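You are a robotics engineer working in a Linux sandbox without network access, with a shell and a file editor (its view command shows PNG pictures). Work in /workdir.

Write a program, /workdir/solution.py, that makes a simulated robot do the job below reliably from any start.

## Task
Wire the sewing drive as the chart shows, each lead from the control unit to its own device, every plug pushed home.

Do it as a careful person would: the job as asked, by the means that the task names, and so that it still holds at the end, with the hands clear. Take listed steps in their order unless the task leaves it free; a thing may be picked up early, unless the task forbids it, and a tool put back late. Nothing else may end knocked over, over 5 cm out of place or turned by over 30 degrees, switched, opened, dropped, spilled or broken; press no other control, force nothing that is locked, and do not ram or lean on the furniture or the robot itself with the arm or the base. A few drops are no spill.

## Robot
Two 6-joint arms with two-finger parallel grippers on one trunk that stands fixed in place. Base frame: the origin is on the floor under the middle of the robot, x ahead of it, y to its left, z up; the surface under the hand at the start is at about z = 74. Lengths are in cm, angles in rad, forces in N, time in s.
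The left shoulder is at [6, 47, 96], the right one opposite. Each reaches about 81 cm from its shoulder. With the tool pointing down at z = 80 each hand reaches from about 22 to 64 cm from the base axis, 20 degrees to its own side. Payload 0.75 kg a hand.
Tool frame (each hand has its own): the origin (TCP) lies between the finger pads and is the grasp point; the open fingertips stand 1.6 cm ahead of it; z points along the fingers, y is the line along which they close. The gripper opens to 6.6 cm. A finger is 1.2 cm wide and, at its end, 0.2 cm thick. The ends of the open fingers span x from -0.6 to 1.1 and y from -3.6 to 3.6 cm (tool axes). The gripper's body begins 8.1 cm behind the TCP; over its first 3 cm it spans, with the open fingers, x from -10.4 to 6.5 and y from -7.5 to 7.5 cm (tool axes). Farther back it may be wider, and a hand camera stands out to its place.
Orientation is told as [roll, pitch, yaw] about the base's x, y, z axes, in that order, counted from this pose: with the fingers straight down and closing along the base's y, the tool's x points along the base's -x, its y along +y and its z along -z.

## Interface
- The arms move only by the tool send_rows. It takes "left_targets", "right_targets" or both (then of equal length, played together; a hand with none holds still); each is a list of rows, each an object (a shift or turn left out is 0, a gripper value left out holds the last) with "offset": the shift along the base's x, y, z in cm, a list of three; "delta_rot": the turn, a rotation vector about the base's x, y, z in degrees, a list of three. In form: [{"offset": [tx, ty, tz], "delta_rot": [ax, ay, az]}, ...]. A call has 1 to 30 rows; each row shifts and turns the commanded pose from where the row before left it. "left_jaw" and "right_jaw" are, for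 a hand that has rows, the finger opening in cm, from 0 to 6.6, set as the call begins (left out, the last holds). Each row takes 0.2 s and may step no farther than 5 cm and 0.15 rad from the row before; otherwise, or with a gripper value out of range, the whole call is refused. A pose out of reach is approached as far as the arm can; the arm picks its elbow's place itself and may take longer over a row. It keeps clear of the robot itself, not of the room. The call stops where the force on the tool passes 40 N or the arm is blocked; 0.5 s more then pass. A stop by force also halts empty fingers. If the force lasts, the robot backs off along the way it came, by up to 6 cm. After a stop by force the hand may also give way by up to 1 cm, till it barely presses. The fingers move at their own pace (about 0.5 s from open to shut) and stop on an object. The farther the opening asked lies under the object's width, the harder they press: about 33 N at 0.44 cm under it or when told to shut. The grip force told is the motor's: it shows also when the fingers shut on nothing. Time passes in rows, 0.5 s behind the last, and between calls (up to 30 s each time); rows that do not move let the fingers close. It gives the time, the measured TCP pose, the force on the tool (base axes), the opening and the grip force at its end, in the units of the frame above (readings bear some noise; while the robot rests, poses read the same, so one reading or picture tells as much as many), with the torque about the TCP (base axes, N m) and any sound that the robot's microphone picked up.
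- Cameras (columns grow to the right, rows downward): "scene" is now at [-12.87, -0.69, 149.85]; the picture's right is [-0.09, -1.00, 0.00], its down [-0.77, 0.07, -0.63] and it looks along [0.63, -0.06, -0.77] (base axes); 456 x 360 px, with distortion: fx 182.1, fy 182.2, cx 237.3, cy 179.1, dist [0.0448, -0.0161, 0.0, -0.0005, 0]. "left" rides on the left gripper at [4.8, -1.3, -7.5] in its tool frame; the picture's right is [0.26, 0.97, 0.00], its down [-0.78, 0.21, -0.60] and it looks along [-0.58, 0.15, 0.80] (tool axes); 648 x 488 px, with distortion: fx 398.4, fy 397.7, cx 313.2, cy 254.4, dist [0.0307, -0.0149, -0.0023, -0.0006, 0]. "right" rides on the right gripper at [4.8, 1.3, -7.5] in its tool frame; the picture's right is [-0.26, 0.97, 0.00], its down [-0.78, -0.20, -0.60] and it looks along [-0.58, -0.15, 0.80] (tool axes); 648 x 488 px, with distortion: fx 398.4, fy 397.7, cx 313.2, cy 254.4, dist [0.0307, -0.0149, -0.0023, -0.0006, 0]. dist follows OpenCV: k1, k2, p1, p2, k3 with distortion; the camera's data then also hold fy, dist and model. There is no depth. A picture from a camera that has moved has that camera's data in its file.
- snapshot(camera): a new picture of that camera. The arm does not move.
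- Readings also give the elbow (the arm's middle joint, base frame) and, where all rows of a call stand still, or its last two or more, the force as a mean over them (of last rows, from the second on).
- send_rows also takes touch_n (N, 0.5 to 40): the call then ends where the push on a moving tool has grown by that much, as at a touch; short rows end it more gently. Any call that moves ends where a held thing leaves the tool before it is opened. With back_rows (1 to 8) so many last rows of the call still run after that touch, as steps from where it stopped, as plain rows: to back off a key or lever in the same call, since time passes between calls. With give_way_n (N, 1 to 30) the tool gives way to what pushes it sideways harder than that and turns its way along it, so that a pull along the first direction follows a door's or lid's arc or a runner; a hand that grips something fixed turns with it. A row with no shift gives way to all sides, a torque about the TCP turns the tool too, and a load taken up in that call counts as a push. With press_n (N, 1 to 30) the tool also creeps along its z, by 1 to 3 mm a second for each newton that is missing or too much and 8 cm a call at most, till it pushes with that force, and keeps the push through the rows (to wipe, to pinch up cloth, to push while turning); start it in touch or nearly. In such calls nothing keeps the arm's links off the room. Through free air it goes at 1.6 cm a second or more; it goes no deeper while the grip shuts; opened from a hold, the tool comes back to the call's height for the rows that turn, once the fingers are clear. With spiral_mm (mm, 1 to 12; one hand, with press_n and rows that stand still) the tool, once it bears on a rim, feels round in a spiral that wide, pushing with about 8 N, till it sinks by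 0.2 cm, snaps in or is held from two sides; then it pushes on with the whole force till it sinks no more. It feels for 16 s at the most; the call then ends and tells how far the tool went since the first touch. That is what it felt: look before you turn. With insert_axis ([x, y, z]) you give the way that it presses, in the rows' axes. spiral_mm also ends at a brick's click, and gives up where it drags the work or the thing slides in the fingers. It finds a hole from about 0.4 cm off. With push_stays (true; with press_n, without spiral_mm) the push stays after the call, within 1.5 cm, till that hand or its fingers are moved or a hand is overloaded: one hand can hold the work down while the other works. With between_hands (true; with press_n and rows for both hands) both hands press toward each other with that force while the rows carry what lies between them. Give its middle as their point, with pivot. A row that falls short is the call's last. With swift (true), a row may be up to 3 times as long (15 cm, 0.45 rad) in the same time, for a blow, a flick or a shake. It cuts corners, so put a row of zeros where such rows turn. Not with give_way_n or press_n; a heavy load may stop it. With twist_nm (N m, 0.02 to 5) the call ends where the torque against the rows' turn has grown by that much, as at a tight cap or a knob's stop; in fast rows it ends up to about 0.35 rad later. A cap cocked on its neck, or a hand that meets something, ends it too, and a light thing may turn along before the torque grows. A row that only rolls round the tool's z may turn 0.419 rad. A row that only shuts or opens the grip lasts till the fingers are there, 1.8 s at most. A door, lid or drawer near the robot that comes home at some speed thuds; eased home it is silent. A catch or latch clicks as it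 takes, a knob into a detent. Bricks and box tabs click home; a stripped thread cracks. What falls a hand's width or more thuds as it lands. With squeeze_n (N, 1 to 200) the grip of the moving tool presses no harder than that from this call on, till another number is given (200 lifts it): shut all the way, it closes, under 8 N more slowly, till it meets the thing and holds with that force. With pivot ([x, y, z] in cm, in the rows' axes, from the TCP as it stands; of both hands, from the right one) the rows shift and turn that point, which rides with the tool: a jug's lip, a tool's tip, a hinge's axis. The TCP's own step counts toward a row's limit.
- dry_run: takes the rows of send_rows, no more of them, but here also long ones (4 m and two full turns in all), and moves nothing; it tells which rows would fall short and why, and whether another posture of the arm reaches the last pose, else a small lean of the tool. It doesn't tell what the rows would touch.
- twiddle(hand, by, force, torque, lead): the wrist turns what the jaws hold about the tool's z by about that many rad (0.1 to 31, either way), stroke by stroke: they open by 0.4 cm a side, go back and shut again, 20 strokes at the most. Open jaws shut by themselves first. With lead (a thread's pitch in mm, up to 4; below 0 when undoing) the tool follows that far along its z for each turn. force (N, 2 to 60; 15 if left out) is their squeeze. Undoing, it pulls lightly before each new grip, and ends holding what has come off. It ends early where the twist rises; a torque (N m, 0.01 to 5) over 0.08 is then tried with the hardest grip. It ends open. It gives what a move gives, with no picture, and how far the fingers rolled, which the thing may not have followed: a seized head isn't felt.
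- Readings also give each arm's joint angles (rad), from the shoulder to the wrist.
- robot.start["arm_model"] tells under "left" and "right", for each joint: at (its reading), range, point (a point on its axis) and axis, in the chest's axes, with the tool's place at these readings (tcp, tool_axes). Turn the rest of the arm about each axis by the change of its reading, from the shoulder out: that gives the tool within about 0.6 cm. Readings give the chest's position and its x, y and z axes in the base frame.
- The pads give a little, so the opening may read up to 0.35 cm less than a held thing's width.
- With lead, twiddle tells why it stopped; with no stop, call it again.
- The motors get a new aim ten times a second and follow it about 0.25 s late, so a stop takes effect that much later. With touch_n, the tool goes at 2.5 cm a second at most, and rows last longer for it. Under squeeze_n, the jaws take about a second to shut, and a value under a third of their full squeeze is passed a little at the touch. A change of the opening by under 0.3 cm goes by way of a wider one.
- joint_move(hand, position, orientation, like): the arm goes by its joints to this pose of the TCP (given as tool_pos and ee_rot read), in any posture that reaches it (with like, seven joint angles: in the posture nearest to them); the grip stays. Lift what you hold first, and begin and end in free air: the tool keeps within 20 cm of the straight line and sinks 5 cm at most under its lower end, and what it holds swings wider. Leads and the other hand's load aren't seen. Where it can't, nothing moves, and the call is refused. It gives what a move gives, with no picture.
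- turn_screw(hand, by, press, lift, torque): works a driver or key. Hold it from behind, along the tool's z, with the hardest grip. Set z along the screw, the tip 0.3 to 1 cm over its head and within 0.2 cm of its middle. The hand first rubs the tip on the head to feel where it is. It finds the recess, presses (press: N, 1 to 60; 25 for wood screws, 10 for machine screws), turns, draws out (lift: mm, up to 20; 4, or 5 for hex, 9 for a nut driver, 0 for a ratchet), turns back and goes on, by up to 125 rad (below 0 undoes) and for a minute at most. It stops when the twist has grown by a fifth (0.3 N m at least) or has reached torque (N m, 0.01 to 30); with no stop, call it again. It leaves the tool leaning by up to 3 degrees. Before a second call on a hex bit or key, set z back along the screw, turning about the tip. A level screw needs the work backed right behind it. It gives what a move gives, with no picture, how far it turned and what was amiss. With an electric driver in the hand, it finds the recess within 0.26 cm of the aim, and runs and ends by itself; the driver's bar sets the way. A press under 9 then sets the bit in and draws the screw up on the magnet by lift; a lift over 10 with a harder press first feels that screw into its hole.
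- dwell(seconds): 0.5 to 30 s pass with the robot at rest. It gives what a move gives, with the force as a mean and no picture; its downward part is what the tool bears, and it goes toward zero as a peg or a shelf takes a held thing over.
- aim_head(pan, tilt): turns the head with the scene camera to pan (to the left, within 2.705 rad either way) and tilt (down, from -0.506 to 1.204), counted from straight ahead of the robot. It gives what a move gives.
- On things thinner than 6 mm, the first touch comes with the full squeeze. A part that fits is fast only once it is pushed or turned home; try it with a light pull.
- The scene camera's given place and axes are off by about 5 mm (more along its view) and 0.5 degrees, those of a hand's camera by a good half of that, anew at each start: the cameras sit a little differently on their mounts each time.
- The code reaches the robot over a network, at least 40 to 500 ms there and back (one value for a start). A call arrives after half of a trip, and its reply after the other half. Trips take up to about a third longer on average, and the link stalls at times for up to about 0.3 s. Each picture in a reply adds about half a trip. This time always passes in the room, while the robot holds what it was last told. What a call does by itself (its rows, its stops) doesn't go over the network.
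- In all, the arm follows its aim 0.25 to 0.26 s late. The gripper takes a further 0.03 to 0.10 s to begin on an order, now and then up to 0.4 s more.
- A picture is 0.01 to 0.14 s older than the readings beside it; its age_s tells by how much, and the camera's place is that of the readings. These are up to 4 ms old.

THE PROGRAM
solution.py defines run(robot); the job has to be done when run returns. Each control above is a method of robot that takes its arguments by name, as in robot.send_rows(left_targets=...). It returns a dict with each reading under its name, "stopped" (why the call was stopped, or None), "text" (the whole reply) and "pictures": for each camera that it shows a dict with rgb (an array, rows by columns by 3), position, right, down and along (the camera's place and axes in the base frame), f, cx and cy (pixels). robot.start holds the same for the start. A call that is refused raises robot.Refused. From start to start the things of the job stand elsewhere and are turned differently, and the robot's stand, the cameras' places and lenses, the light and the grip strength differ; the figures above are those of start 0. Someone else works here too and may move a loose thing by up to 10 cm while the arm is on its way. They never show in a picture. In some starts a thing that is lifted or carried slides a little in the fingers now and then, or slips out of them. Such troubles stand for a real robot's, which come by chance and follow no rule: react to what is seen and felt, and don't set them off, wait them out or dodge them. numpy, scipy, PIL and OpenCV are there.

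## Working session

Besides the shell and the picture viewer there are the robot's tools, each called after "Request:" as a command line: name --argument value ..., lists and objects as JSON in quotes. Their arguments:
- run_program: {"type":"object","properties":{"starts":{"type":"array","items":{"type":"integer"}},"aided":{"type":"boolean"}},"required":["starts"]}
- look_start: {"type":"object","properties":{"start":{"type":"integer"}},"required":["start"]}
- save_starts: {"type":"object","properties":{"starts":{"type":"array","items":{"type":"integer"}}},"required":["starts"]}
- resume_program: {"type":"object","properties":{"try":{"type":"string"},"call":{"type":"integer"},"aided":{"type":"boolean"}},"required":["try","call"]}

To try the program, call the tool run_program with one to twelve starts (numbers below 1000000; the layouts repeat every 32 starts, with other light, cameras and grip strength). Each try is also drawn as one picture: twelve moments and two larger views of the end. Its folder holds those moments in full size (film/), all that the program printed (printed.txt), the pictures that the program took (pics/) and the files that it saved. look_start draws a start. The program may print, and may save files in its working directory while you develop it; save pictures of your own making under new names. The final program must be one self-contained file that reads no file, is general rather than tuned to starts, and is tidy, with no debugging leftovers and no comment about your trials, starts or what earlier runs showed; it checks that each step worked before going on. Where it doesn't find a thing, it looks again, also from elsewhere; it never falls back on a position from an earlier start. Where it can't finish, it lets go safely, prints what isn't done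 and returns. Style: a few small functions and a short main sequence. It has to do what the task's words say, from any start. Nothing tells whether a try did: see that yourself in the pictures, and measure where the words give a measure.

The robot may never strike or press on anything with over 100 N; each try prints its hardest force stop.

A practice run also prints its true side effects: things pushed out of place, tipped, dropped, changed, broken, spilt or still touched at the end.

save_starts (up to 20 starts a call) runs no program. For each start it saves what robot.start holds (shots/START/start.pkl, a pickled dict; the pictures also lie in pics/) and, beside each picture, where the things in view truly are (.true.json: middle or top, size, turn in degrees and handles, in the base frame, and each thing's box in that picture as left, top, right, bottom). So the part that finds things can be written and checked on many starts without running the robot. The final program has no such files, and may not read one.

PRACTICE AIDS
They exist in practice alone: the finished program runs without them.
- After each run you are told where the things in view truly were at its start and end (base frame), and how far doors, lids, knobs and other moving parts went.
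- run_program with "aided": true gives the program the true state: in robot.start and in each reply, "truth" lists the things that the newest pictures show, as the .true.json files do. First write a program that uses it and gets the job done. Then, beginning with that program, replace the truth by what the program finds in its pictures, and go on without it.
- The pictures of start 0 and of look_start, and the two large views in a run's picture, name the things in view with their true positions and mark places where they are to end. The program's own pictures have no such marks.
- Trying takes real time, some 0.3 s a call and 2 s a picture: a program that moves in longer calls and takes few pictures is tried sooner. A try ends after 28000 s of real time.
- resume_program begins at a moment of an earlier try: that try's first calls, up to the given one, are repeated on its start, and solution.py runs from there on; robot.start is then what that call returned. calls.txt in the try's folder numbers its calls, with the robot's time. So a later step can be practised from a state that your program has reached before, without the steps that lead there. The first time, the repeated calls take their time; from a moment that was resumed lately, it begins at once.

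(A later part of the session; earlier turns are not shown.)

```bash
cd /workdir && sed -n 1,300p src/g_work.py
```

```text
# ---------------------------------------------------------------- getting about and looking

# Poses for first looks at the drive, for the left arm: x, y, z and yaw, pitch, roll in degrees.
FIRST_LOOKS = [(-23, 12, 17, -28, 8, 0), (-25, 10, 21, -15, 20, 0), (-13, 13, 9, -25, 20, 0),
               (-16, 17, 14, 40, 10, 10), (-10, 30, 9, 0, 5, -10), (-16, 38, 16, -55, 0, 0)]
CHART_LOOKS = [(-20, 6, 22, -15, 35, 0), (-16, 14, 26, -35, 45, 0), (-24, 0, 28, 0, 40, 0)]
SLACK = 0.28   # a plug that looks farther out of its socket than this has not latched


class Workplace:
    def __init__(self, robot):
        self.arms = [Arm(robot, name) for name in ("left", "right")]
        self.leads, self.parked = {}, set()
        self.table = Table(self.leads)
        self.planner = Planner(self.arms, self.table)
        self.chart_votes = np.zeros((len(CIRCUITS), len(COLOURS)))
        self.ajar = None   # a plug that sticks in its socket but is not home, and that socket
        self.doubted = []   # the sockets that have failed a closing check

    def travel(self, arm, goal, opening=None, load=NO_LOAD):
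        """Takes the hand to goal, with the other hand out of the way."""
        for other in self.arms:
            if other is not arm:
                self.park(other)
        self.parked.discard(arm)
        self.route(arm, goal, opening, load)

    def route(self, arm, goal, opening=None, load=NO_LOAD):
        """Goes up, across and down, by the first route that is clear."""
        start, routes = arm.tool(), []
        stride, heights = (2.0, (11, 14, 19)) if len(load) else (4.0, (13, 10, 17, 8))
        width = arm.opening if opening is None else opening
        floor = min(0.8, *[clearance(T, width, self.leads, load) for T in (start, goal)]) - 0.15
        for back, righting, height in product((0, 5, 10), (0, 0.6), heights):
            up, over = [nudged(T, np.r_[max(0, height - T[2, 3]) * Z, righting * np.cross(Z, T[:3, 2])]) for T in (start, goal)]
            away, back_in = [shifted(T, -min(back, max(0, T[0, 3] + 22)) * X) for T in (up, over)]
            stops = [start, up, away, back_in, over, goal]
            path = [T for leg in zip(stops, stops[1:], (2, stride, stride, stride, 1.5)) for T in arm.swing(*leg)]
            path = [T for T, before in zip(path, [start] + path) if np.abs(gap(T, before)).max() > 1e-3] or [goal]
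            harm = max(floor - min(clearance(T, width, self.leads, load) for T in path), 0)
            routes.append((harm + np.maximum(-0.1 - arm.room(np.array(path)), 0).sum(), path))
            if routes[-1][0] == 0:
                break
        note('      route', len(routes), min(r[0] for r in routes)) if len(routes) > 17 else None
        arm.follow(min(routes, key=lambda r: r[0])[1], opening=opening)

    def park(self, arm):
        if arm not in self.parked:
            self.route(arm, tool_pose((-22, arm.base()[1, 3] + 44 * arm.side, 22)))
            self.parked.add(arm)

    def look_at_drive(self, arm, x, y, z, yaw, pitch, roll):
        goal = tool_pose((x, y * arm.side, z), *np.radians([yaw * arm.side, pitch, roll * arm.side]))
        if not arm.sightings:
            goal[:3, 3] = min(x, -22), goal[1, 3], max(z, 17)
        while arm.room(goal) < 0.1 and abs(goal[1, 3]) < 45:
            goal = shifted(goal, (-0.5, 2 * arm.side, 0))
        self.travel(arm, goal)
        view = arm.look()
        if arm.sightings and view.shares and not self.chart_is_read():
            self.read_chart(view)

    def get_bearings(self, arm):
        """Calibrates an arm on the drive, and reads the chart on the way."""
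        for look in FIRST_LOOKS * 2:
            if len(arm.sightings) < len(FIRST_LOOKS):
                self.look_at_drive(arm, *look)
        if len(arm.sightings) < 3:
            raise Trouble(f"the {arm.name} camera does not find the drive")

    def read_chart(self, view):
        """Finds the chart, which stands loose, and counts the colours that its rows show."""
        sighting = locate_camera(CHART_EDGES, view, np.diag([3.1, 4, 0.3, 0.02, 0.02, 0.04]) ** 2)
        note('chart at', sighting and gap(sighting[0], view.camera) * [1, 1, 1, 57, 57, 57])
        if sighting and abs(sighting[0][2, 3] - view.camera[2, 3]) < 1:
            spots = [[(0, u + du, v + dv) for u, du, dv in product(CHART_PLUGS, (-0.6, 0, 0.6), (-0.3, 0.3))] for v in CHART_ROWS]
            pixels, shown = view.project(apply(CHART, spots), sighting[0])
            self.chart_votes += np.array([(view.sample(view.shares[c], pixels) * shown).sum(1) for c in COLOURS]).T

    def chart_is_read(self):
        return (self.chart_votes[linear_sum_assignment(-self.chart_votes)] > 3).sum() >= len(CIRCUITS) - 1

    def assign_leads(self):
        for arm, look in product(self.arms, CHART_LOOKS):
            if not self.chart_is_read():
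                self.look_at_drive(arm, *look)
        if not self.chart_is_read():
            raise Trouble("the chart cannot be read")
        rows, columns = linear_sum_assignment(-self.chart_votes)
        note('chart', self.chart_votes[rows, columns], [COLOURS[c] for c in columns])
        self.leads.update({COLOURS[c]: Lead(COLOURS[c], CIRCUITS[r]) for r, c in zip(rows, columns)})

    def look_down(self, place, height=18.0, yaw=0.0, rather=None, asides=(0, 4, 8, 14)):
        """A picture of a place from as steeply above as an arm can get; None if neither gets there."""
        def awkwardness(option):
            arm, pitch, aside = option
            return pitch + 0.04 * aside + 0.3 * (arm is not (rather or self.arms[int(place[1] < arm.base()[1, 3])]))

        for arm, pitch, aside in sorted(product(self.arms, np.radians([-22, -12, 0, 12, 22]), asides), key=awkwardness):
            goal = tool_pose((0, 0, height), yaw, pitch)
            camera = goal @ arm.mount()
            ray = camera[:3, 2] - 0.12 * camera[:3, 1]
            goal = shifted(goal, np.r_[place[:2], 0] - camera[:3, 3] + ray * camera[2, 3] / ray[2] + aside * arm.side * Y)
            if arm.room(goal) > 0.03 and clearance(goal, OPEN, self.leads) > 1:
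                self.travel(arm, goal, OPEN)
                return arm.look()
        return None

    def look_at_table(self, place, height=18.0, yaw=0.0, rather=None):
        view = self.look_down(place, height, yaw, rather)
        if view:
            self.table.update(view)

    def search(self, leads, near):
        """Looks over the table, from near outward and then from closer, till these leads' plugs are accounted for."""
        middle = self.arms[0].base()[1, 3]
        high = [((-13, middle + y), 21, 0) for y in (-44, -27, -9, 9, 27, 44)]
        low = [((x, y), 13, yaw) for y in np.arange(-48, 49, 12) for x, yaw in ((-6, 0), (-20, 0.6 * np.sign(y)))]
        for stations in (high, low):
            for place, height, yaw in sorted(stations, key=lambda s: np.linalg.norm(np.subtract(s[0], near[:2]))):
                missing = [lead for lead in leads if len(self.table.loose(lead)) < len(lead.empty_sockets())]
                if any(stations is high or self.table.shows_cable(lead, place) for lead in missing):
                    self.look_at_table(place, height, yaw)

    def job_on_table(self):
        """The next job, for a plug and a spot that have been seen since anything was last moved."""
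        searched = False
        for _ in range(10):
            job = self.planner.next_job()
            unseen = [T for T in (job.spot, job.landing) if T is not None and covered(self.table.seen, T, (-2, 2), (0, 2)) < 8]
            if job is NO_JOB:
                if searched:
                    break
                self.table.plugs, searched = [], True
                self.search(self.planner.begun() or self.leads.values(), self.arms[0].tool()[:3, 3])
            elif not self.table.is_fresh(job.grasp.plug):
                plug = job.grasp.plug
                self.look_at_table(plug.pose[:3, 3], rather=job.grasp.arm)
                self.table.forget(plug)
                self.search([self.leads[plug.colour]], plug.pose[:3, 3])
            elif unseen and not searched:
                self.look_at_table(unseen[0][:3, 3], rather=job.grasp.arm)
            else:
                break
        return job

    def choose_job(self):
        """First a plug that is ajar; a lead whose second plug can't be got at is begun afresh."""
        job, self.ajar = self.planner.job_for_ajar(*self.ajar) if self.ajar else NO_JOB, None
        if job.cost < HOPELESS:
            return job
        job = self.job_on_table()
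        for lead in self.planner.begun():
            if job.cost + 3 * lead.setbacks > HOPELESS:
                y = lead.home.pop()
                afresh = self.planner.job_afresh(lead, y)
                if afresh is not NO_JOB:
                    lead.setbacks = 0
                    return afresh
                lead.home.add(y)
        return job

    def inspect(self, lead, y, view, slack):
        """Notes whether a socket's plug is home within this slack, ajar or missing; in doubt it looks again."""
        home, found, outs = home_pose(y), [], []
        for yaw in (None, 0.0, 0.5 * np.sign(y + 0.1), -0.3 * np.sign(y + 0.1)):
            view = view if yaw is None else self.look_down((-1, y), 14, yaw, asides=(0, 4))
            seen = view and plug_in_socket(view, lead, y)
            if seen:
                found.append(seen)
                outs.append(home[0, 3] - seen.pose[0, 3] + max(0, np.linalg.norm(seen.pose[1:3, 0]) - 0.12) * 5)
            if len(found) > 1 or (found and outs[0] < 0.6 * slack):
                break
        if found and np.mean(outs) < slack:
            lead.home.add(y)
        else:
            lead.home.discard(y)
            self.ajar = (found[-1], y) if found else None
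        return view

    def heard_a_pop(self):
        heard = any(arm.popped for arm in self.arms)
        for arm in self.arms:
            arm.popped = False
        return heard

    def all_still_home(self):
        view = None
        for y, lead in sorted((y, lead) for lead in self.leads.values() for y in lead.home):
            view = self.inspect(lead, y, view, SLACK + 0.1 * self.doubted.count(y))
            if y not in lead.home:
                self.doubted.append(y)
                return False
        return True

    def undone(self):
        return [f"the {lead.colour} lead is not in the {lead.place_name(y)}"
                for lead in self.leads.values() for y in lead.empty_sockets()]


# ---------------------------------------------------------------- handling a plug

SLIDES = [(x, 0, z, 0, pitch, 0) for x, z, pitch in
          [(0.6, 0, 0), (-0.6, 0, 0), (0, -0.5, 0), (0, 0.5, 0), (0, 0, 0.3), (0, 0, -0.3), (-1.2, 0, 0), (1.2, 0, 0)]]
SHIFTS = [(*shift, 0, 0, 0) for shift in np.r_[[(0, 0, 0)], 0.6 * np.eye(3), -0.6 * np.eye(3)]]
# Shifts along y and z with which a socket is tried.
AIMS = [(0, 0), (0, 0), (0, 0.17), (0, -0.17), (0.17, 0), (-0.17, 0)]


class Errand:
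    """One job under way. hold is the tool's pose in the frame of the plug between the fingers."""

    def __init__(self, place, job):
        self.place, self.job, self.arm = place, job, job.grasp.arm
        self.lead = place.leads[job.grasp.plug.colour]
        self.colour, self.shape = self.lead.colour, self.lead.shape
        self.hold = job.grasp.hold
        _, y, z = job.grasp.plug.pose[:3, 3]
        # The socket in which the plug's tip sticks, if any.
        self.socket = min(self.lead.sockets, key=lambda s: abs(s - y)) if z > SOCKET_Z - 0.7 else None
        self.lifted = self.latched = False
        self.drift = np.zeros(2)   # how far the plug strayed along y and z as the last push began
        self.spots = []   # where plugs were laid down

    def perform(self):
        job = self.job
        lying = self.hover()
        if lying is None:
            return
        self.pick_up(lying)
        if self.socket is None:
            self.draw_out()
        else:
            self.check_hold()
            if job.landing is None and job.spot is None and self.push_home(home_pose(self.socket)):
                return self.let_go()
            self.pull_out(home_pose(self.socket))
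        self.lifted = True
        if job.landing is not None:
            self.hoist()
        if job.socket is None:
            return self.put_down(job.spot)
        if job.relay:
            self.hand_over(*job.relay)
        way = way_into(self.arm, self.lead, job.socket, self.hold, self.place.leads, 0.0)
        self.seat(way[1]) if way else self.put_down()

    def plug(self):
        return self.arm.tool() @ inverse(self.hold)

    def sight_plug(self, view):
        """The plug under the open fingers, seen from close by."""
        plug, shape, slides = self.job.grasp.plug, self.shape, [(0,) * 6] + SLIDES[:2]
        seen = fit_plug(view, self.colour, shape, plug.pose, (0.4, 0.4, 0.12, 0.08, 0.05, 0.15), slides)
        if seen.score < 0.75 and self.socket is None:   # its cable may prop it up or hold it on its edge
            rolls, ground = [0] if shape.round else [0, np.pi / 4, -np.pi / 4, np.pi / 2], upright(plug.pose)
            ground[2, 3] = 0.1
            ways = [ground @ pose((axis_height(shape, roll) + abs(tilt)) * Z, turn(tilt * Y)) @ leaning(roll)
                    for roll, tilt in product(rolls, (0, 0.4, -0.4))]
            fits = [fit_plug(view, self.colour, shape, way, (0.5, 0.45, 0.4, 0.2, 0.2, 0.2), slides) for way in ways]
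            fits.append(fit_plug(view, self.colour, shape, plug.pose, (0.6, 0.6, 0.12, 0.08, 0.05, 0.2), SHIFTS))
            note('propped', seen.score, np.array([f.score for f in fits]))
            seen = max(fits + [seen], key=lambda fit: fit.score + 0.1 * (fit is seen))
        note('hover fit', seen.score, gap(seen.pose, plug.pose) * [1, 1, 1, 57, 57, 57], 'roll %d' % np.degrees(roll_of(seen.pose, shape)), truth_gap(seen))
        if seen.score < 0.35:
            raise Trouble(f"the {self.colour} plug is no longer where it was seen")
        return seen

    def hover(self):
        """Brings the fingers over the plug and tells its pose; None if it lies so that the job has to be planned anew."""
        arm, grasp, shape = self.arm, self.job.grasp, self.shape
        over = upright(grasp.plug.pose) @ leaning(grasp.lean) @ pose((2.8 + abs(grasp.lean)) * Z) @ self.hold
        self.place.travel(arm, over if self.socket is None else shifted(over, -3 * X), grasp.opening)
        if self.socket is not None:
            arm.go(over, 0.8)
        view = arm.look()
        seen = self.sight_plug(view)
        if self.socket is not None:
            return seen.pose
        seen, planned = right_way_round(view, seen), grasp.plug.pose
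        roll = roll_of(seen.pose, shape)
        lying = shifted(seen.pose, max(axis_height(shape, roll) - seen.pose[2, 3], -0.15) * Z)
        turned = lying[:3, 0] @ planned[:3, 0] < 0 or abs(np.sin(roll - roll_of(planned, shape))) > 0.3
        if turned or (abs(tilt_of(lying) - tilt_of(planned)) > 0.18 and grasp.plug.score < SEEN_CLOSELY):
            self.place.table.trust(self.colour, lying)
            note('TROUBLE replan', 'roll %d tilt %d' % (np.degrees(roll), np.degrees(tilt_of(lying))))
            return None
        return lying

    def close_on(self, grasp, frame):
        """Shuts the fingers on the plug that has this frame, and tells the hold that they have on it."""
        arm = grasp.arm
        note('down', gap(arm.tool(), frame @ grasp.hold) * [1, 1, 1, 57, 57, 57])
        arm.grip(0)
        note('width', arm.opening)
        if not -0.4 < arm.opening - grasp.opening + 2 * FINGER_GAP < (0.15 if self.shape.round or grasp.edgewise else 0.0):
            raise Trouble(f"the fingers did not close squarely on the {self.colour} plug alone")
        reached = inverse(frame) @ arm.tool()
        return nudged(reached, -gap(reached, grasp.hold) * [0, 1, 0, 1, 0, 1])
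```

```bash
cd /workdir && sed -n 300,560p src/g_work.py
```

```text
    def pick_up(self, lying):
        frame = upright(lying) @ leaning(self.job.grasp.lean)
        goal = frame @ self.hold
        self.arm.go(shifted(goal, 1.3 * frame[:3, 2]))
        self.arm.glide(shifted(goal, 1.3 * frame[:3, 2]), goal, 0.45)
        self.hold = true_hold(self.close_on(self.job.grasp, frame), lying)

    def draw_out(self):
        """Slides the plug back from under a cable that crosses it."""
        arm, length = self.arm, BODY_END + self.shape.tip - self.job.grasp.along + 2.5
        for distance in (length, length - 2) if self.job.grasp.crossed else ():
            goal = shifted(arm.tool(), 0.4 * Z - distance * self.plug()[:3, 0])
            if arm.room(goal) > -0.02 and clearance(goal, arm.opening, self.place.leads) > 0.2:
                return arm.go(goal, 0.8)

    def check_hold(self):
        """Sees how the plug sits between the fingers now."""
        view, expected = self.arm.look(), self.plug()
        seen = fit_plug(view, self.colour, self.shape, expected, (0.15, 0.06, 0.1, 0.02, 0.05, 0.02))
        if seen.score < 0.7 or apart(seen.pose, expected) > 0.25:
            slid = fit_plug(view, self.colour, self.shape, expected, (0.8, 0.06, 0.6, 0.02, 0.3, 0.02), [(0,) * 6] + SLIDES)
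            seen = slid if slid.score > max(seen.score + 0.05, 0.55) else seen
        note('hold fit', view.located, seen.score, gap(inverse(expected) @ seen.pose, np.eye(4)) * [1, 1, 1, 57, 57, 57], truth_gap(seen), self.arm.opening)
        if seen.score < 0.3:
            raise Trouble(f"the {self.colour} plug is not seen between the fingers as it should be")
        self.hold = inverse(seen.pose) @ self.arm.tool()

    def check_grip(self):
        if not self.arm.holds():
            raise Trouble(f"the {self.colour} plug has slipped out of the fingers")

    def carry(self, tool):
        self.place.travel(self.arm, tool, load=apply(inverse(self.hold), np.concatenate(whole(self.shape))))
        self.check_grip()

    def hoist(self):
        """Lifts the whole lead out from among the others and lays its other plug down on top of them."""
        arm, spot, here = self.arm, self.job.landing, self.plug()[:3, 3]
        here[0] = np.clip(here[0], -17, -11)
        for start in np.linspace(here, spot[:3, 3], 6):
            way = way_to_hoist(arm, self.shape, self.hold, self.job.grasp.edgewise, start, spot)
            if arm.room(way).min() > 0.05:
                break
        self.place.table.lose(self.lead)
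        note('hoist', [brief(T) + ' pitch %d' % np.degrees(np.arccos(-T[2, 2])) for T in way], arm.room(way))
        self.carry(way[0])
        note(peek('up', self))
        for tool in way[1:]:
            arm.ease(tool)
            self.check_grip()
        note(peek('on', self))
        self.place.table.plugs.append(Plug(self.colour, spot, 0.0))
        self.lead.landings.append(spot)
        self.spots.append(spot)

    def reach_for(self, grasp, meeting):
        """Brings the other hand's fingers round the held plug, led by its own camera; tells the plug's pose."""
        taker, frame = grasp.arm, meeting
        holder = giving_pose(np.eye(4), taker, self.hold), self.arm.opening
        self.place.parked.discard(taker)
        self.place.route(taker, drawn_back(frame @ grasp.hold, 9), grasp.opening)
        frame = self.arm.tool() @ inverse(holder[0])
        for back, spread, tries in ((4.5, 0.7, SHIFTS), (2.6, 0.3, SHIFTS[:1])):
            taker.go(drawn_back(frame @ grasp.hold, back), 1.0)
            view = taker.look()
            seen = fit_plug(view, self.colour, self.shape, frame, (spread,) * 3 + (0.05, 0.04, 0.2 * spread), tries, [holder])
            note('relay fit', view.located, seen.score, gap(inverse(frame) @ seen.pose, np.eye(4)) * [1, 1, 1, 57, 57, 57], truth_gap(seen))
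            if seen.score < 0.4:
                raise Trouble(f"the {taker.name} camera does not find the {self.colour} plug in the other hand")
            frame = seen.pose
        taker.glide(drawn_back(frame @ grasp.hold, back), frame @ grasp.hold, 0.45)
        return frame

    def hand_over(self, grasp, meeting):
        """Passes a plug that is held edgewise to the other hand; the hand that ends up empty draws back."""
        self.carry(giving_pose(meeting, grasp.arm, self.hold))
        empty = grasp.arm
        try:
            self.hold = self.close_on(grasp, self.reach_for(grasp, meeting))
            note(peek('both', self))
            empty, self.arm, self.job = self.arm, grasp.arm, self.job._replace(grasp=grasp)
        finally:
            self.release(empty)
            empty.go(drawn_back(empty.tool(), 9), 1.0)
        self.check_grip()

    @staticmethod
    def release(arm):
        """Opens the fingers just enough."""
        opening = min(OPEN, max(arm.opening, 1.3) + 1.0)
        for _ in range(3):
            arm.grip(opening)
            if arm.opening > opening - 0.25:
                break

    def let_go(self):
        self.release(self.arm)
        self.arm.go(shifted(drawn_back(self.arm.tool(), 3), 1.5 * Z), 1.0)

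    def put_down(self, spot=None):
        spot = self.place.planner.refuge(self.job.grasp, self.plug()) if spot is None else spot
        note('put down', brief(spot))
        goal = way_down(spot, self.job.grasp)
        if apart(spot, self.plug()) > 2:
            self.carry(shifted(goal, 1.5 * Z))
        else:
            self.arm.go(shifted(self.arm.tool(), 0.6 * Z))
        self.arm.go(goal, 0.8)
        self.let_go()
        self.spots.append(spot)

    def seat(self, roll):
        """Brings the plug to its socket and pushes it home."""
        def before(distance):
            return shifted(home, -(self.shape.tip + distance) * X) @ self.hold

        arm, y = self.arm, self.job.socket
        home = home_pose(y, roll)
        self.carry(shifted(before(4.5), 3 * Z))
        self.check_hold()
        for aim in AIMS:
            if not way_into(arm, self.lead, y, self.hold, self.place.leads, 0.0, [roll]):
                raise Trouble(f"the {self.colour} plug sits too awkwardly in the fingers")
            home = shifted(home_pose(y, roll), (0, *(aim - 0.7 * self.drift)))
            arm.go(before(4.2))
            arm.go(before(2.2), 0.7)
            self.check_hold()
            arm.follow([before(1.7)], learning=0.7)
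            arm.glide(before(1.7), before(0.5), 0.3)
            arm.glide(before(0.5), before(0.14), 0.18)
            note('at rim', gap(arm.tool(), before(0.14)) * [1, 1, 1, 57, 57, 57], 'room', arm.room(arm.tool()), arm.force)
            self.socket = y
            if self.push_home(home):
                return self.let_go()
            self.pull_out(home)
        raise Trouble(f"the {self.colour} plug does not go into the {self.lead.place_name(y)}")

    def drive(self, home, way):
        """Pushes the plug in (way 1) or pulls it out (way -1), harder only while it rests.

        True once it has snapped in or stands firm at its full depth. A stop undoes that, since the robot then backs off.
        """
        arm, force, stops, off = self.arm, 2.0, 0, gap(self.plug(), home)
        for step in range(60):
            depth = off[0] + self.shape.tip
            aim = nudged(home, off * np.r_[1, [0.5 * (depth > 0.5)] * 5])
            stopped = arm.push(shifted(aim, way * (0.08 + 0.25 * ramp(force, 6, 2)) * X) @ self.hold, way * force)
            moved, off = way * (self.plug()[0, 3] - aim[0, 3]), gap(self.plug(), home)
            note('  push' if way > 0 else '  pull', force, off * [1, 1, 1, 57, 57, 57], arm.force, stopped and 'stopped', 'snap' in arm.reply['text'])
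            astray = np.hypot(*off[1:3])
            firm = force > 13 and moved < 0.05 and -0.15 < off[0] < 0.25 and astray < 0.45
            self.latched = way > 0 and not stopped and ("snap" in arm.reply["text"] or firm)
            self.drift = off[1:3] if way > 0 and step == 0 else self.drift
            force = max(2.0, force + (-3 if stopped else np.clip(2.5 - 25 * moved, -3, 2.5)))
            stops += bool(stopped)
            through = off[0] > 0.6 if way > 0 else off[0] < -self.shape.tip - 0.2
            on_rim = way > 0 and depth < (0.1 if astray < 0.22 else 0.45)
            if self.latched or through or stops > 1 or force > (11 if on_rim else 24) or astray > 0.7:
                break
        arm.relax()
        return self.latched

    def push_home(self, home):
        """True if the plug is felt to latch, or is seen to be all the way in after the push has failed."""
        if not self.drive(home, 1):
            self.check_hold()
            self.latched = self.plug()[0, 3] - home[0, 3] > -0.12
        return self.latched

    def pull_out(self, home):
        self.drive(home, -1)
        if self.plug()[0, 3] - home[0, 3] > 0.4 - self.shape.tip:
            raise Trouble(f"the {self.colour} plug does not come out of its socket")
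        self.arm.go(shifted(home, -(self.shape.tip + 2) * X) @ self.hold, 0.7)
        self.socket, self.arm.popped = None, False

    def give_up(self):
        """Lays down what the hand may still hold, and lifts the hand away."""
        for _ in range(2):
            self.arm.relax()
            if self.arm.holds() and self.lifted and self.socket is None:
                try:
                    return self.put_down()
                except Trouble as trouble:
                    print(trouble)
        self.let_go()


# ---------------------------------------------------------------- the job

def carry_out(place, job):
    errand, table, plug = Errand(place, job), place.table, job.grasp.plug
    note('JOB', errand.arm.name, plug.colour, 'cost %.1f grasp %.1f' % (job.cost, job.grasp.cost), job.grasp.along, 'pitch %d' % np.degrees(job.grasp.slant), 'back' * job.grasp.backward, 'lean %.1f' % job.grasp.lean, 'edge' * int(job.grasp.edgewise), 'relay %s slant %d' % (brief(job.relay.meeting), np.degrees(job.relay.grasp.slant)) if job.relay else '', 'crossed' * int(job.grasp.crossed), 'from', brief(plug.pose), 'roll %d' % np.degrees(roll_of(plug.pose, errand.shape)) if roll_of(plug.pose, errand.shape) else '', 'spot', job.spot is not None and brief(job.spot), 'landing', job.landing is not None and brief(job.landing), 'to', job.socket)
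    table.forget(plug)
    table.disturb()
    try:
        errand.perform()
    except Trouble as trouble:
        print(trouble)
        note('TROUBLE', trouble)
        place.planner.failed.append(job.grasp)
        errand.give_up()
    if errand.lifted:
        table.cables[plug.colour][:] = False
    if errand.socket is not None:
        place.inspect(errand.lead, errand.socket, errand.arm.look(), SLACK + 0.05 if errand.latched else -np.inf)
    seated = errand.socket in errand.lead.home
    errand.lead.setbacks = 0 if seated else errand.lead.setbacks + (1 if errand.lifted else 0.6)
    place.planner.in_hand = errand.lead if errand.lifted else place.planner.in_hand
    note('HOME', plug.colour, job.socket, peek('done', errand)) if seated else None
    if errand.lead.empty_sockets() and not place.ajar:
        for near in errand.spots[::-1] or [errand.arm.tool()]:
            place.look_at_table(near[:3, 3])
        place.search([errand.lead], near[:3, 3])


def survey(place):
    """Finds the drive, reads the chart and looks for the leads."""
    for arm in place.arms:
        place.get_bearings(arm)
    place.assign_leads()
    place.search(place.leads.values(), place.arms[1].tool()[:3, 3])
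    return True


def do_next_job(place):
    """True once there is nothing more that can be done."""
    if (place.heard_a_pop() or not place.undone()) and place.all_still_home() and not place.undone():
        return True
    job = place.choose_job()
    return job is NO_JOB or carry_out(place, job)


def clear_hands(place):
    for arm in place.arms:
        place.park(arm)
    return True


def persist(step, place, times):
    """Repeats a step till it tells that it is through."""
    for _ in range(times):
        try:
            if step(place):
                return True
        except Trouble as trouble:
            print(trouble)
            note('TROUBLE outside', trouble)
    return False


def run(robot):
    cv2.setNumThreads(1)
    place = Workplace(robot)
    if persist(survey, place, 3):
        persist(do_next_job, place, 70)
    persist(clear_hands, place, 3)
    note(peek('end', None))
    print("\n".join(place.undone()) or ("all plugs are home" if place.leads else "nothing is wired"))
```

```bash
cd /workdir && cat t21.py; echo ------; cat t50.py; echo -----; cat src/ce_plugs.py
```

```text
from shots import *
import gzip
L=load_lib();L.note=lambda *a:None
brief=lambda T:'(%.1f %.1f y%d)'%(*T[:2,3],np.degrees(np.arctan2(T[1,0],T[0,0])))
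def load(run,k=0):
    d=folder(run);ck=sorted(glob.glob(d+'ck_*.pkl'),key=lambda f:int(f.split('_')[-1][:-4]))[k]
    p=pickle.load(gzip.open(ck,'rb'));[l.__dict__.update(tippings=getattr(l,"tippings",[]),bent=getattr(l,"bent",None),sockets=(l.circuit.unit_y,l.circuit.device.y),landings=getattr(l,'landings',[])) for l in p.leads.values()];return p
def draw(p,c,pts):
    cv2.polylines(p.table.cables[c].view(np.uint8),[L.cells_of(np.array(pts))],False,1,3)
if __name__=='__main__':
  for run in sys.argv[1:]:
    p=load(run);print(run,"base",p.arms[0].base()[:3,3])
    for k in range(18):
        t=time.time();j=p.planner.next_job()
        if j is L.NO_JOB: print('none',p.undone());break
        g=j.grasp;lead=p.leads[g.plug.colour]
        print('  %.0fs'%(time.time()-t),g.arm.name[0],g.plug.colour,'%.1f g%.1f'%(j.cost,g.cost),'a%.1f p%d'%(g.along,np.degrees(g.pitch)),brief(g.plug.pose),*(['spot',brief(j.spot)] if j.spot is not None else ['to',j.socket]),*(['land',brief(j.landing)] if j.landing is not None else []))
        p.table.forget(g.plug);p.table.cables[g.plug.colour][:]=False;p.planner.in_hand=lead
        if j.socket is not None: lead.home.add(j.socket)
        if j.landing is not None: p.table.lose(lead);p.table.plugs.append(L.Plug(lead.colour,j.landing,1.0));lead.landings.append(j.landing)
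        if j.spot is not None: p.table.plugs.append(L.Plug(lead.colour,j.spot,1.0))
        if not lead.empty_sockets():
            h=np.ptp(lead.sockets)/2;dp=np.sqrt(2*(42/np.pi)**2-h*h);a=np.linspace(0,np.pi,30)
            draw(p,lead.colour,np.c_[-4-dp*np.sin(a),np.mean(lead.sockets)+h*np.cos(a)])
------
from t21 import *
from scipy.spatial import cKDTree
rng=np.random.default_rng(0)
def dense(part,n=6000):
    w=rng.dirichlet(np.ones(len(part))*0.08,n);return w@part
F=np.concatenate([dense(p) for p in L.FINGER])
def fingers(op): f=F+op/2*L.Y;return np.r_[f,f*[1,-1,1]]
for a in (0.35,0.9):
  for back,p in ((0,10),(0,0),(0,-15),(0,-30),(1,0),(1,20),(1,35)):
    r=[]
    for b,q in ((-.55,10),(-.55,28),(-.55,40),(-.95,10),(-.95,28),(-.95,40)):
        A=L.leaning(np.pi/2)@L.pinch(a,np.radians(p),bool(back),1.0);B=L.pinch(b,np.radians(q),False,.7)
        d=min(cKDTree(L.apply(A,fingers(oa))).query(L.apply(B,fingers(ob)))[0].min() for oa,ob in((1.4,3.1),(2.4,2.0)))
        e=cKDTree(L.apply(A,np.r_[L.HAND,fingers(1.4)[::20]])).query(L.apply(B,L.HAND))[0].min()
        r.append('%.1f/%.1f'%(d,e))
    print(a,'back' if back else 'fwd ',p,*r)
-----
# ---------------------------------------------------------------- plugs

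COLOURS = ("yellow", "red", "green", "blue", "white")
# A plug's frame lies in the middle of its body, x toward its tip.
BODY_END = 1.5
Shape = namedtuple("Shape", "half_width half_height tip round body")
Plug = namedtuple("Plug", "colour pose score")


def rod(*rings, sides=8):
    """Corners of a body along x; each ring is its place and its half width across the flats."""
    angles = (np.arange(sides) + 0.5) * 2 * np.pi / sides
    return np.array([(x, r * np.cos(a), r * np.sin(a)) for x, flats in rings
                     for r in [flats / np.cos(np.pi / sides)] for a in angles])


def rounded_block(half, radius):
    corners = np.array(list(product((-1, 1), repeat=3))) * (np.array(half) - radius)
    bulges = radius * unit(np.array([d for d in product((-1.0, 0.0, 1.0), repeat=3) if any(d)]))
    points = (corners[:, None] + bulges).reshape(-1, 3)
    return points[ConvexHull(points).vertices]


ROUND_BODY = rod((-1.49, 0.7), (-1.45, 0.74), (1.45, 0.74), (1.49, 0.7))
FLAT_BODY = rounded_block((1.495, 0.993, 0.7), 0.2)
BOOT = rod((-BODY_END, 0.425), (-2.47, 0.285), sides=16)
SHAPES = {"jack": Shape(0.75, 0.75, 3.0, True, ROUND_BODY), "barrel": Shape(0.75, 0.75, 0.95, True, ROUND_BODY),
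          "flat": Shape(1.0, 0.7, 0.9, False, FLAT_BODY), "square": Shape(1.0, 0.7, 1.3, False, FLAT_BODY)}

CELL = 0.15
TABLE_CORNER = np.array([TABLE_EDGE_X - 6, -75.0])
TABLE_GRID = np.dstack([*np.meshgrid(np.arange(TABLE_CORNER[0], 6, CELL), np.arange(TABLE_CORNER[1], 75, CELL),
                                     indexing="ij")])
TABLE_GRID = np.dstack([TABLE_GRID, np.full(TABLE_GRID.shape[:2], 0.6)])


def wood_colour(view):
    """The table's colour in this picture, or None where too little of it shows."""
    grid = TABLE_GRID[::6, ::6]
    pixels, shown = view.project(grid)
    colours = view.sample(view.rgb, pixels)[shown & (grid[..., 0] < -1)].astype(float)
    red, green, blue = colours.T
    colours = colours[(red > 1.1 * green) & (red < 1.6 * green) & (blue > 0.4 * green) & (blue < 0.85 * green)]
    return np.median(colours, axis=0) if len(colours) > 100 else None


def colour_shares(rgb, wood):
    """How surely each pixel has each lead's colour, judged against the table's colour."""
    red, green, blue = np.moveaxis((cv2.GaussianBlur(rgb.astype(np.float32), (0, 0), 0.8) + 3) / np.float32(wood + 3), -1, 0)
    u, v = np.log(red / green), np.log(blue / green)
    lit = ramp(np.maximum(np.maximum(red, green), 0.7 * blue), 0.22, 0.32)
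    return {"yellow": lit * ramp(-v, 0.22, 0.42) * ramp(np.abs(u + 0.04), 0.3, 0.2),
            "red": lit * ramp(u, 0.16, 0.34),
            "green": lit * ramp(-u - 0.66 * v, 0.18, 0.34) * ramp(-u, 0.2, 0.35),
            "blue": lit * ramp(v, 0.52, 0.66),
            "white": ramp(v, 0.17, 0.28) * ramp(v, 0.62, 0.52) * ramp(np.abs(u + 0.66 * v), 0.2, 0.12)
            * ramp(blue, 0.65, 1.05)}


def shadow(corners, eye):
    """The outline that a convex body covers on the table's grid, seen from eye."""
    flat = eye[:2] + (corners[:, :2] - eye[:2]) * (eye[2] - TABLE_GRID[0, 0, 2]) / (eye[2] - corners[:, 2:])
    return cv2.convexHull(flat.astype(np.float32))[:, 0]


def plug_template(shape, lying, eye, half=26):
    """Weights round a plug that lies like this: positive on it, negative next to it."""
    def mask(corners):
        image = np.zeros((2 * half + 1, 2 * half + 1), np.uint8)
        outline_ = (shadow(apply(lying, corners), eye) - lying[:2, 3]) / CELL + half
        return cv2.fillConvexPoly(image, np.round(16 * outline_[:, ::-1]).astype(np.int32), 1, shift=4)
    body, boot = mask(shape.body * 0.95), mask(BOOT * [1, 0.8, 0.8])
    cable = mask(rod((-2.4, 0.3), (-3.4, 0.6)))
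    ring = cv2.dilate(body | boot, cv2.getStructuringElement(cv2.MORPH_ELLIPSE, (7, 7)))
    weights = np.where(body, 1, np.where(boot, 2, -1.0 * ring * (1 - cable))).astype(np.float32)
    return weights / np.abs(weights).sum()


def match_plug(signal, cell, shape, eye, reach=10, half=26):
    """The best way for a plug to lie near this cell of the table's grid, and its score."""
    patch = cv2.getRectSubPix(signal, (2 * (reach + half) + 1,) * 2, (float(cell[1]), float(cell[0])))
    postures = [(0, shape.half_height, 0)] + ([] if shape.round else [(np.pi / 2, shape.half_width, 0.06)])
    best = (-1, None)
    for (roll, height, doubt), yaw in product(postures, np.arange(36) * np.pi / 18):
        lying = pose(TABLE_GRID[cell] * [1, 1, 0] + height * Z, turn(yaw * Z) @ turn(roll * X))
        scores = cv2.matchTemplate(patch, plug_template(shape, lying, eye, half), cv2.TM_CCORR) - doubt
        if scores.max() > best[0]:
            off = CELL * (np.array(np.unravel_index(scores.argmax(), scores.shape)) - reach)
            best = (scores.max(), shifted(lying, (*off, 0)))
    return best


def detect_plugs(share, known, colour, shape, eye):
    """Plugs in one colour's share of the table's grid."""
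    signal = ((2 * share - 1) * known).astype(np.float32)
    thickness = cv2.distanceTransform(cv2.morphologyEx((signal > 0).astype(np.uint8), cv2.MORPH_CLOSE, np.ones((2, 2))),
                                      cv2.DIST_L2, 5) * CELL
    thickness[thickness > 2] = 0
    plugs = []
    for _ in range(6):
        cell = np.unravel_index(thickness.argmax(), thickness.shape)
        if thickness[cell] < 0.5:
            break
        score, lying = match_plug(signal, cell, shape, eye)
        cv2.circle(thickness, (int(cell[1]), int(cell[0])), 7, 0, -1)
        if score > 0.45 and all(np.linalg.norm(lying[:3, 3] - p.pose[:3, 3]) > 1.3 for p in plugs):
            plugs.append(Plug(colour, lying, score))
            covered = np.round((shadow(apply(lying, shape.body), eye) - TABLE_CORNER) / CELL).astype(np.int32)[:, ::-1]
            cv2.fillConvexPoly(thickness, covered, 0)
            cv2.fillConvexPoly(signal, covered, 0)
    return plugs


def silhouette(corners, eye):
    """Edge points round a convex body as seen from eye."""
    ahead = unit(corners.mean(0) - eye)
    across = unit(np.cross(ahead, np.eye(3)[np.abs(ahead).argmin()]))
    rays = corners - eye
    flat = np.c_[rays @ across, rays @ np.cross(ahead, across)] / (rays @ ahead)[:, None]
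    rim = corners[cv2.convexHull(np.float32(1000 * flat), returnPoints=False)[:, 0]]
    sides = np.roll(rim, 1, axis=0) - rim
    counts = (np.linalg.norm(sides, axis=1) / 0.1).astype(int)
    side = np.repeat(np.arange(len(rim)), counts)
    share = (np.arange(len(side)) - (np.cumsum(counts) - counts)[side] + 0.5) / counts[side]
    places = rim[side] + share[:, None] * sides[side]
    return np.c_[places, unit(sides[side]), unit(corners.mean(0) - places), np.full(len(side), 0.01)]


def behind(planes, points, eye):
    """Whether the ray from eye to each point meets the convex body with these faces."""
    start, speed = planes[:, :3] @ eye + planes[:, 3], (points - eye) @ planes[:, :3].T
    meets = -start / np.where(np.abs(speed) < 1e-9, 1e-9, speed)
    return np.where(speed < 0, meets, 0).max(1) < np.minimum(np.where(speed >= 0, meets, 9).min(1), 0.995)


def plug_edges(view, shape, camera, holders):
    """A plug's outline in its own frame, less what is hidden by the camera's own fingers and by those of the holders."""
    eye = camera[:3, 3]
    body, boot = silhouette(shape.body, eye), silhouette(BOOT, eye)
    body = body[~behind(BOOT_FACES, eye + 2 * (body[:, :3] - eye), eye)]
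    boot = boot[~behind(ConvexHull(1.05 * shape.body).equations, eye + 2 * (boot[:, :3] - eye), eye) & (np.abs(boot[:, 3]) > 0.5)]
    edges = np.r_[body, boot]
    hands = [(camera @ inverse(view.mount), view.opening), *holders]
    for (hold, opening), side, faces in product(hands, (1, -1), FINGER_FACES):
        points = apply(inverse(hold), np.r_[[eye], edges[:, :3]]) * [1, side, 1] - (opening / 2 + 0.08) * Y
        edges = edges[~behind(faces, points[1:], points[0])]
    return edges


BOOT_FACES = ConvexHull(rod((-BODY_END, 0.5), (-4, 0.4))).equations
FINGER_FACES = [ConvexHull(part).equations for part in FINGER]


def fit_plug(view, colour, shape, expected, spread, tries=((0,) * 6,), holders=()):
    """The plug's pose on the bench from its outline, with the share of that outline that was seen.

    spread tells how far the pose may be off and tries where else to start, both in the plug's axes.
    A holder is another hand on the plug: its pose in the plug's frame and its opening.
    """
    inward = slopes_of(cv2.GaussianBlur(view.shares[colour], (0, 0), 2))
    contrast = np.sqrt((slopes_of(cv2.GaussianBlur(view.rgb.astype(np.float32), (0, 0), 0.9)) ** 2).sum((2, 3)))
    steepness = np.hypot(inward[..., 0], inward[..., 1])
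    slopes = np.dstack([inward * (contrast * ramp(steepness, 0.03, 0.08) / (steepness + 1e-6))[..., None], view.slopes[..., 2]])
    camera = inverse(expected) @ view.camera
    lever = np.eye(6)
    lever[:3, 3:] = np.cross(np.eye(3), camera[:3, 3]).T
    stiffness = np.linalg.inv(lever @ np.diag(np.square(spread)) @ lever.T)
    bare = copy(view)
    bare.hidden = np.zeros_like(view.hidden)
    pixel = view.f / np.linalg.norm(camera[:3, 3])
    gates = [max(1.2, pixel * g) for g in (0.3, 0.2, 0.14, 0.1, 0.06, 0.04, 0.03, 0.03)]
    fits = [fit_edges(bare, inverse(nudged(np.eye(4), np.array(start, float))) @ camera,
                      lambda c: plug_edges(view, shape, c, holders), slopes, camera, stiffness, gates) for start in tries]
    camera, _, match = max(fits, key=lambda fit: fit[2].sum() * fit[2].mean())
    return Plug(colour, view.camera @ inverse(camera), match.mean())


def right_way_round(view, plug):
    """The plug, turned round if no cable leaves the end that was taken for its boot."""
    fan = np.array([[(x, y, z) for y, z in product(np.linspace(-0.8, 0.8, 7), (-0.5, 0, 0.5))] for x in (3.3, 3.55, 3.8)])
    pixels, shown = view.project(apply(plug.pose, np.r_[-fan, fan]))
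    boot, tip = np.maximum(view.sample(view.shares[plug.colour], pixels), ~shown).max(1).reshape(2, -1).mean(1)
    note('TROUBLE reversed', plug.colour, brief(plug.pose), boot, tip) if boot < 0.3 and tip > 0.7 else None
    return plug._replace(pose=plug.pose @ pose(axes=turn(np.pi * Z))) if boot < 0.3 and tip > 0.7 else plug
```

```bash
cd /workdir && cat src/b_rig.py; cat devrun.py; cat stub.py; cat ev.sh
```

```text
# ---------------------------------------------------------------- the drive's parts

SOCKET_Z = 3.2
PLATE = (1.405, 1.11)   # half width and height of a socket's plate
HOLES = {"jack": (0.36,), "flat": (0.76, 0.28), "square": (0.65, 0.445), "barrel": (0.315,)}
Box = namedtuple("Box", "y half_width height dark")
Circuit = namedtuple("Circuit", "name kind unit_y device")
CONTROL_UNIT = Box(0.0, 11.35, 7.43, True)
CIRCUITS = [   # in the order of the chart's rows
    Circuit("pedal", "jack", 8.4, Box(37.0, 4.1, 6.37, True)),
    Circuit("motor", "flat", 4.2, Box(22.5, 4.9, 6.3, False)),
    Circuit("panel", "square", 0.0, Box(-20.0, 4.6, 6.35, False)),
    Circuit("needle", "jack", -4.2, Box(-30.5, 2.68, 6.3, False)),
    Circuit("lamp", "barrel", -8.4, Box(-39.5, 2.8, 6.33, True)),
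]
BOXES = [CONTROL_UNIT] + [c.device for c in CIRCUITS]
BOX_DEPTH = 5.0
CHART = pose((7.7, -4.57, 0.6), turn(np.radians(30) * Y))
CHART_ROWS = 23.5 - 3.735 * np.arange(5)
CHART_PLUGS = (7.15, -5.35)
TABLE_EDGE_X = -28.0


def outline(y, z, half_y, half_z, bright_outside, slack, sides="lrtb", step=0.35, trim=0.15):
    """Points on a rectangle in the plane x = 0; a row is place, tangent, bright side, slack."""
    rows = []
    for side in sides:
        out = {"l": Y, "r": -Y, "t": Z, "b": -Z}[side]
        along, reach, half = (Z, half_y, half_z) if side in "lr" else (Y, half_z, half_y)
        for s in np.linspace(trim - half, half - trim, max(2, int(2 * half / step))):
            place = y * Y + z * Z + reach * out + s * along
            rows.append(np.r_[place, along, out if bright_outside else -out, slack])
    return rows


def socket_edges(y, kind, dark_box):
    rows = outline(y, SOCKET_Z, *PLATE, not dark_box, 0.01 if dark_box else 0.02)
    hole = HOLES[kind]
    if len(hole) == 2:
        return rows + outline(y, SOCKET_Z, *hole, True, 0.01, step=0.2, trim=0.1)
    spokes = [turn(a * X) @ Y for a in np.arange(12) * np.pi / 6]
    return rows + [np.r_[y * Y + SOCKET_Z * Z + hole[0] * s, np.cross(X, s), s, 0.01] for s in spokes]


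def chart_edges():
    rows = outline(13.88, 16.0, 5.45, 9.7, True, 0.03, "lb", 0.7, 0.7)
    rows += outline(0.05, 15.0, 21.0, 15.0, False, 0.05, "lr", 1.5, 0.7)
    for v in CHART_ROWS:
        rows += outline(13.88, v + 1.85, 5.45, 0.85, True, 0.03, "r", 0.6)
        rows += outline(-12.9, v, 6.35, 1.57, True, 0.03, "tbr", 1.0, 0.7)
        rows += outline(0.9, v, 5.0, 0.37, True, 0.04, "b", 0.7, 0.7)
        for u in CHART_PLUGS:
            rows += outline(u, v, 1.25, 0.85, True, 0.04, "tb", 0.6, 0.35)
    rows, axes = np.array(rows), CHART[:3, :3].T
    return np.c_[apply(CHART, rows[:, :3]), rows[:, 3:6] @ axes, rows[:, 6:9] @ axes, rows[:, 9]]


def drive_edges():
    rows = []
    for c in CIRCUITS:
        rows += socket_edges(c.unit_y, c.kind, True) + socket_edges(c.device.y, c.kind, c.device.dark)
    for b in BOXES:
        foot = 0.2 if b.dark else 0.31
        rows += outline(b.y, (b.height + foot) / 2, b.half_width, (b.height - foot) / 2, b.dark, 0.06, "lrb", 0.6, 0.4)
        rows += outline(b.y, b.height / 2, b.half_width, b.height / 2 - 0.12, True, 0.1, "t", 0.8, 0.4)
    return np.array(rows)


DRIVE_EDGES, CHART_EDGES = drive_edges(), chart_edges()

# One finger as convex parts in the tool frame, y counted outward from its pad.
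FINGER = [
    np.array([(-0.62, 0, 1.65), (0.62, 0, 1.65), (-0.62, 0.25, 1.65), (0.62, 0.25, 1.65),
              (-1.25, 0, -3), (-1.25, 2.0, -3), (1.8, 0, -3), (1.8, 2.0, -3),
              (-1.8, 0, -7), (-1.8, 3, -7), (2.0, 0.2, -5.5), (2.0, 2.3, -5.5)]),
    np.array([(1.9 + 0.95 * np.cos(a), y, -4.9 + 0.95 * np.sin(a))
              for a in np.arange(12) * np.pi / 6 for y in (0.5, 2.5)]
             + [(2, 0.9, -6.6), (1, 3.2, -6.6), (2, 3.2, -6.6)]),
]


def block(low, high, step=1.2):
    """Points on the faces of a box."""
    points = np.array(list(product(*[np.linspace(a, b, int((b - a) / step) + 2) for a, b in zip(low, high)])))
    return points[((points == low) | (points == high)).any(1)]


# The rest of the hand in the tool frame: its rail, its camera, the housing opposite that, and the wrist.
HAND = np.concatenate([block((-2.5, -7.5, -11), (3, 7.5, -8.1)), block((3, -3, -12), (7, 3, -7)),
                       block((-10.4, -2.2, -14.5), (-2.5, 2.2, -9)), block((-3, -3, -21), (3, 3, -11), 2.5)])
HAND_CORNERS = np.c_[HAND, np.ones(len(HAND))][ConvexHull(HAND).vertices]
FINGER_POINTS = np.concatenate([s * FINGER[0][:4] + (1 - s) * FINGER[0][[4, 6, 5, 7]] for s in np.linspace(0.2, 0.8, 4)]
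                               + FINGER)
# What stands on the bench, each as its lowest and highest corner: the boxes with a margin at their brows,
# the treadle, the motor, the sensor's knob, the lamp's neck and head, and the leaning chart in steps.
FIXTURES = [((x, b.y - b.half_width, z), (BOX_DEPTH + 0.5, b.y + b.half_width, b.height + 0.1))
            for b in BOXES for x, z in ((0, 0), (-0.5, b.height - 0.6))] + [
    ((0, 32.5, 0), (24, 41.5, 7)), ((5, 14, 0), (16, 32, 11.5)), ((0.4, -32.6, 0), (4.6, -28.4, 9.6)),
    ((1.6, -40.4, 0), (3.4, -38.6, 24)), ((4, -43, 14), (20, -31, 26)),
] + [((5.6 + 0.577 * z, -30, z), (40, 21, z + 4)) for z in range(0, 28, 4)]


"""dev wrapper: logging, shots, checkpoints"""
from devtools import *
import devtools,os,traceback,gzip
ORIG={0:(48,-7),1:(48,3),2:(53,3),4:(53,8)}
def make(robot,n=0):
    L=load_lib();robot=Spy(robot,n);t0=time.time();st={'o':None,'arm':None}
    L.note=lambda *a: log(robot.n,*[('%.2f'%x if isinstance(x,(float,np.floating)) else x) for x in a])
    L.brief=lambda T:'(%.1f %.1f %.1f yaw %d)'%(*T[:3,3],np.degrees(np.arctan2(T[1,0],T[0,0])))
    def origin():
        for t in robot.truth or []:
            if t['name']=='wiring chart': st['o']=(np.array(t['centre']),np.radians(t['yaw']+90))
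        if st['o'] is None: return None
        c,y=st['o'];return L.pose(c*[1,1,0]+74*L.Z,L.turn(y*L.Z))@L.pose((-17.4,4.5,0))
    def truth_gap(p):
        B=origin()
        if B is None: return ''
        tip={'yellow':3,'green':3,'white':.95,'red':.9,'blue':1.3}[p.colour]
        c=[L.inverse(B)@L.pose(t['centre'],L.turn(np.radians(t['yaw']+90)*L.Z)@L.turn(np.radians(t['tilt']-90)*L.Y))@L.pose(((1-tip)/2,0,0)) for t in robot.truth if t['name']==p.colour+' plug']
        if not c: return 'no truth'
        T=min(c,key=lambda T:L.apart(T,p.pose));D=L.inverse(T)@p.pose
        return 'vs truth %s pitch %.1f yaw %.1f'%(D[:3,3],-np.degrees(D[2,0]),np.degrees(D[1,0]))
    L.truth_gap=truth_gap
    def peek(tag,e):
        r=robot.snapshot(camera='scene');B=origin();os.makedirs('peeks',exist_ok=True)
        cv2.imwrite('peeks/%04d_%s.png'%(robot.n,tag),r['pictures']['scene']['rgb'][...,::-1])
        if B is None: return tag
        out=[]
        for t in robot.truth or []:
            if t['name'].endswith('plug'):
                c=L.apply(L.inverse(B),t['centre'])
                if e is None or t['name'][:-5]==e.colour or (c[2]>1.6 and not (abs(c[2]-3.2)<.3 and c[0]>-2.7)): out.append('%s(%.1f %.1f %.1f y%d t%d)'%(t['name'][0],*c,L.wrap(np.radians(t['yaw']+90))*57.3,t['tilt']))
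        return 'PEEK %s %s %s'%(tag,e and e.arm.force.round(),' '.join(out))
    L.peek=peek
    look=L.Arm.look;os.makedirs('shots',exist_ok=True)
    def look2(a,*k,**kw):
        c0=a.camera_model(a.q)[0];v=look(a,*k,**kw);origin()
        log(robot.n,'   look',a.name,v.located,L.brief(a.tool()),'jump',(L.gap(v.camera,c0)*[1,1,1,57,57,57]),'rt %d'%(time.time()-t0))
        pickle.dump(dict(n=robot.n,name=a.name,pic={**robot.pic,'rgb':cv2.imencode('.png',robot.pic['rgb'])[1]},camera=v.camera,mount=a.mount(),tool=a.tool(),opening=a.opening,truth=robot.truth,q=a.q,wood=a.wood,bench=origin()),open('shots/%04d.pkl'%robot.n,'wb'))
        return v
    L.Arm.look=look2
    choose=L.Workplace.choose_job
    def choose2(p):
        pickle.dump(p,gzip.open('ck_%d.pkl'%robot.n,'wb',1));log(robot.n,'CHECKPOINT cpu %d'%time.process_time())
        j=choose(p);log(robot.n,'   plugs',[(q.colour[0],L.brief(q.pose),round(float(q.score),2)) for q in p.table.plugs]);return j
    L.Workplace.choose_job=choose2
    return L,robot
def run(robot):
    L,robot=make(robot)
    try: L.run(robot)
    except Exception: log(traceback.format_exc());raise
def resume(robot,run_,n):
    L,robot=make(robot,n)
    p=pickle.load(gzip.open('/workdir/runs/%s/ck_%d.pkl'%(run_,n),'rb'))
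    for a in p.arms: a.robot=robot
    return L,robot,p
import os
os.environ['OPENBLAS_NUM_THREADS']='1'
import sys; sys.path.insert(0,'/workdir')
from devrun import run
#!/bin/bash
for d in runs/$1*; do echo "== $d"; grep -E "${3:-JOB|TROUBLE|HOME|route|Trace|Error|TEXT}" $d/out.txt | sed -E 's/ lean -?0.0//; s/ +/ /g; s/ PEEK done \[[^]]*\]//; s/spot False //; s/landing False //; s/landing/land/; s/ 0\.[78] yaw/ y/g; s/the (left|right) arm fell short/short/; s/; the commanded pose.*//' | cut -c1-${2:-150}; done
```

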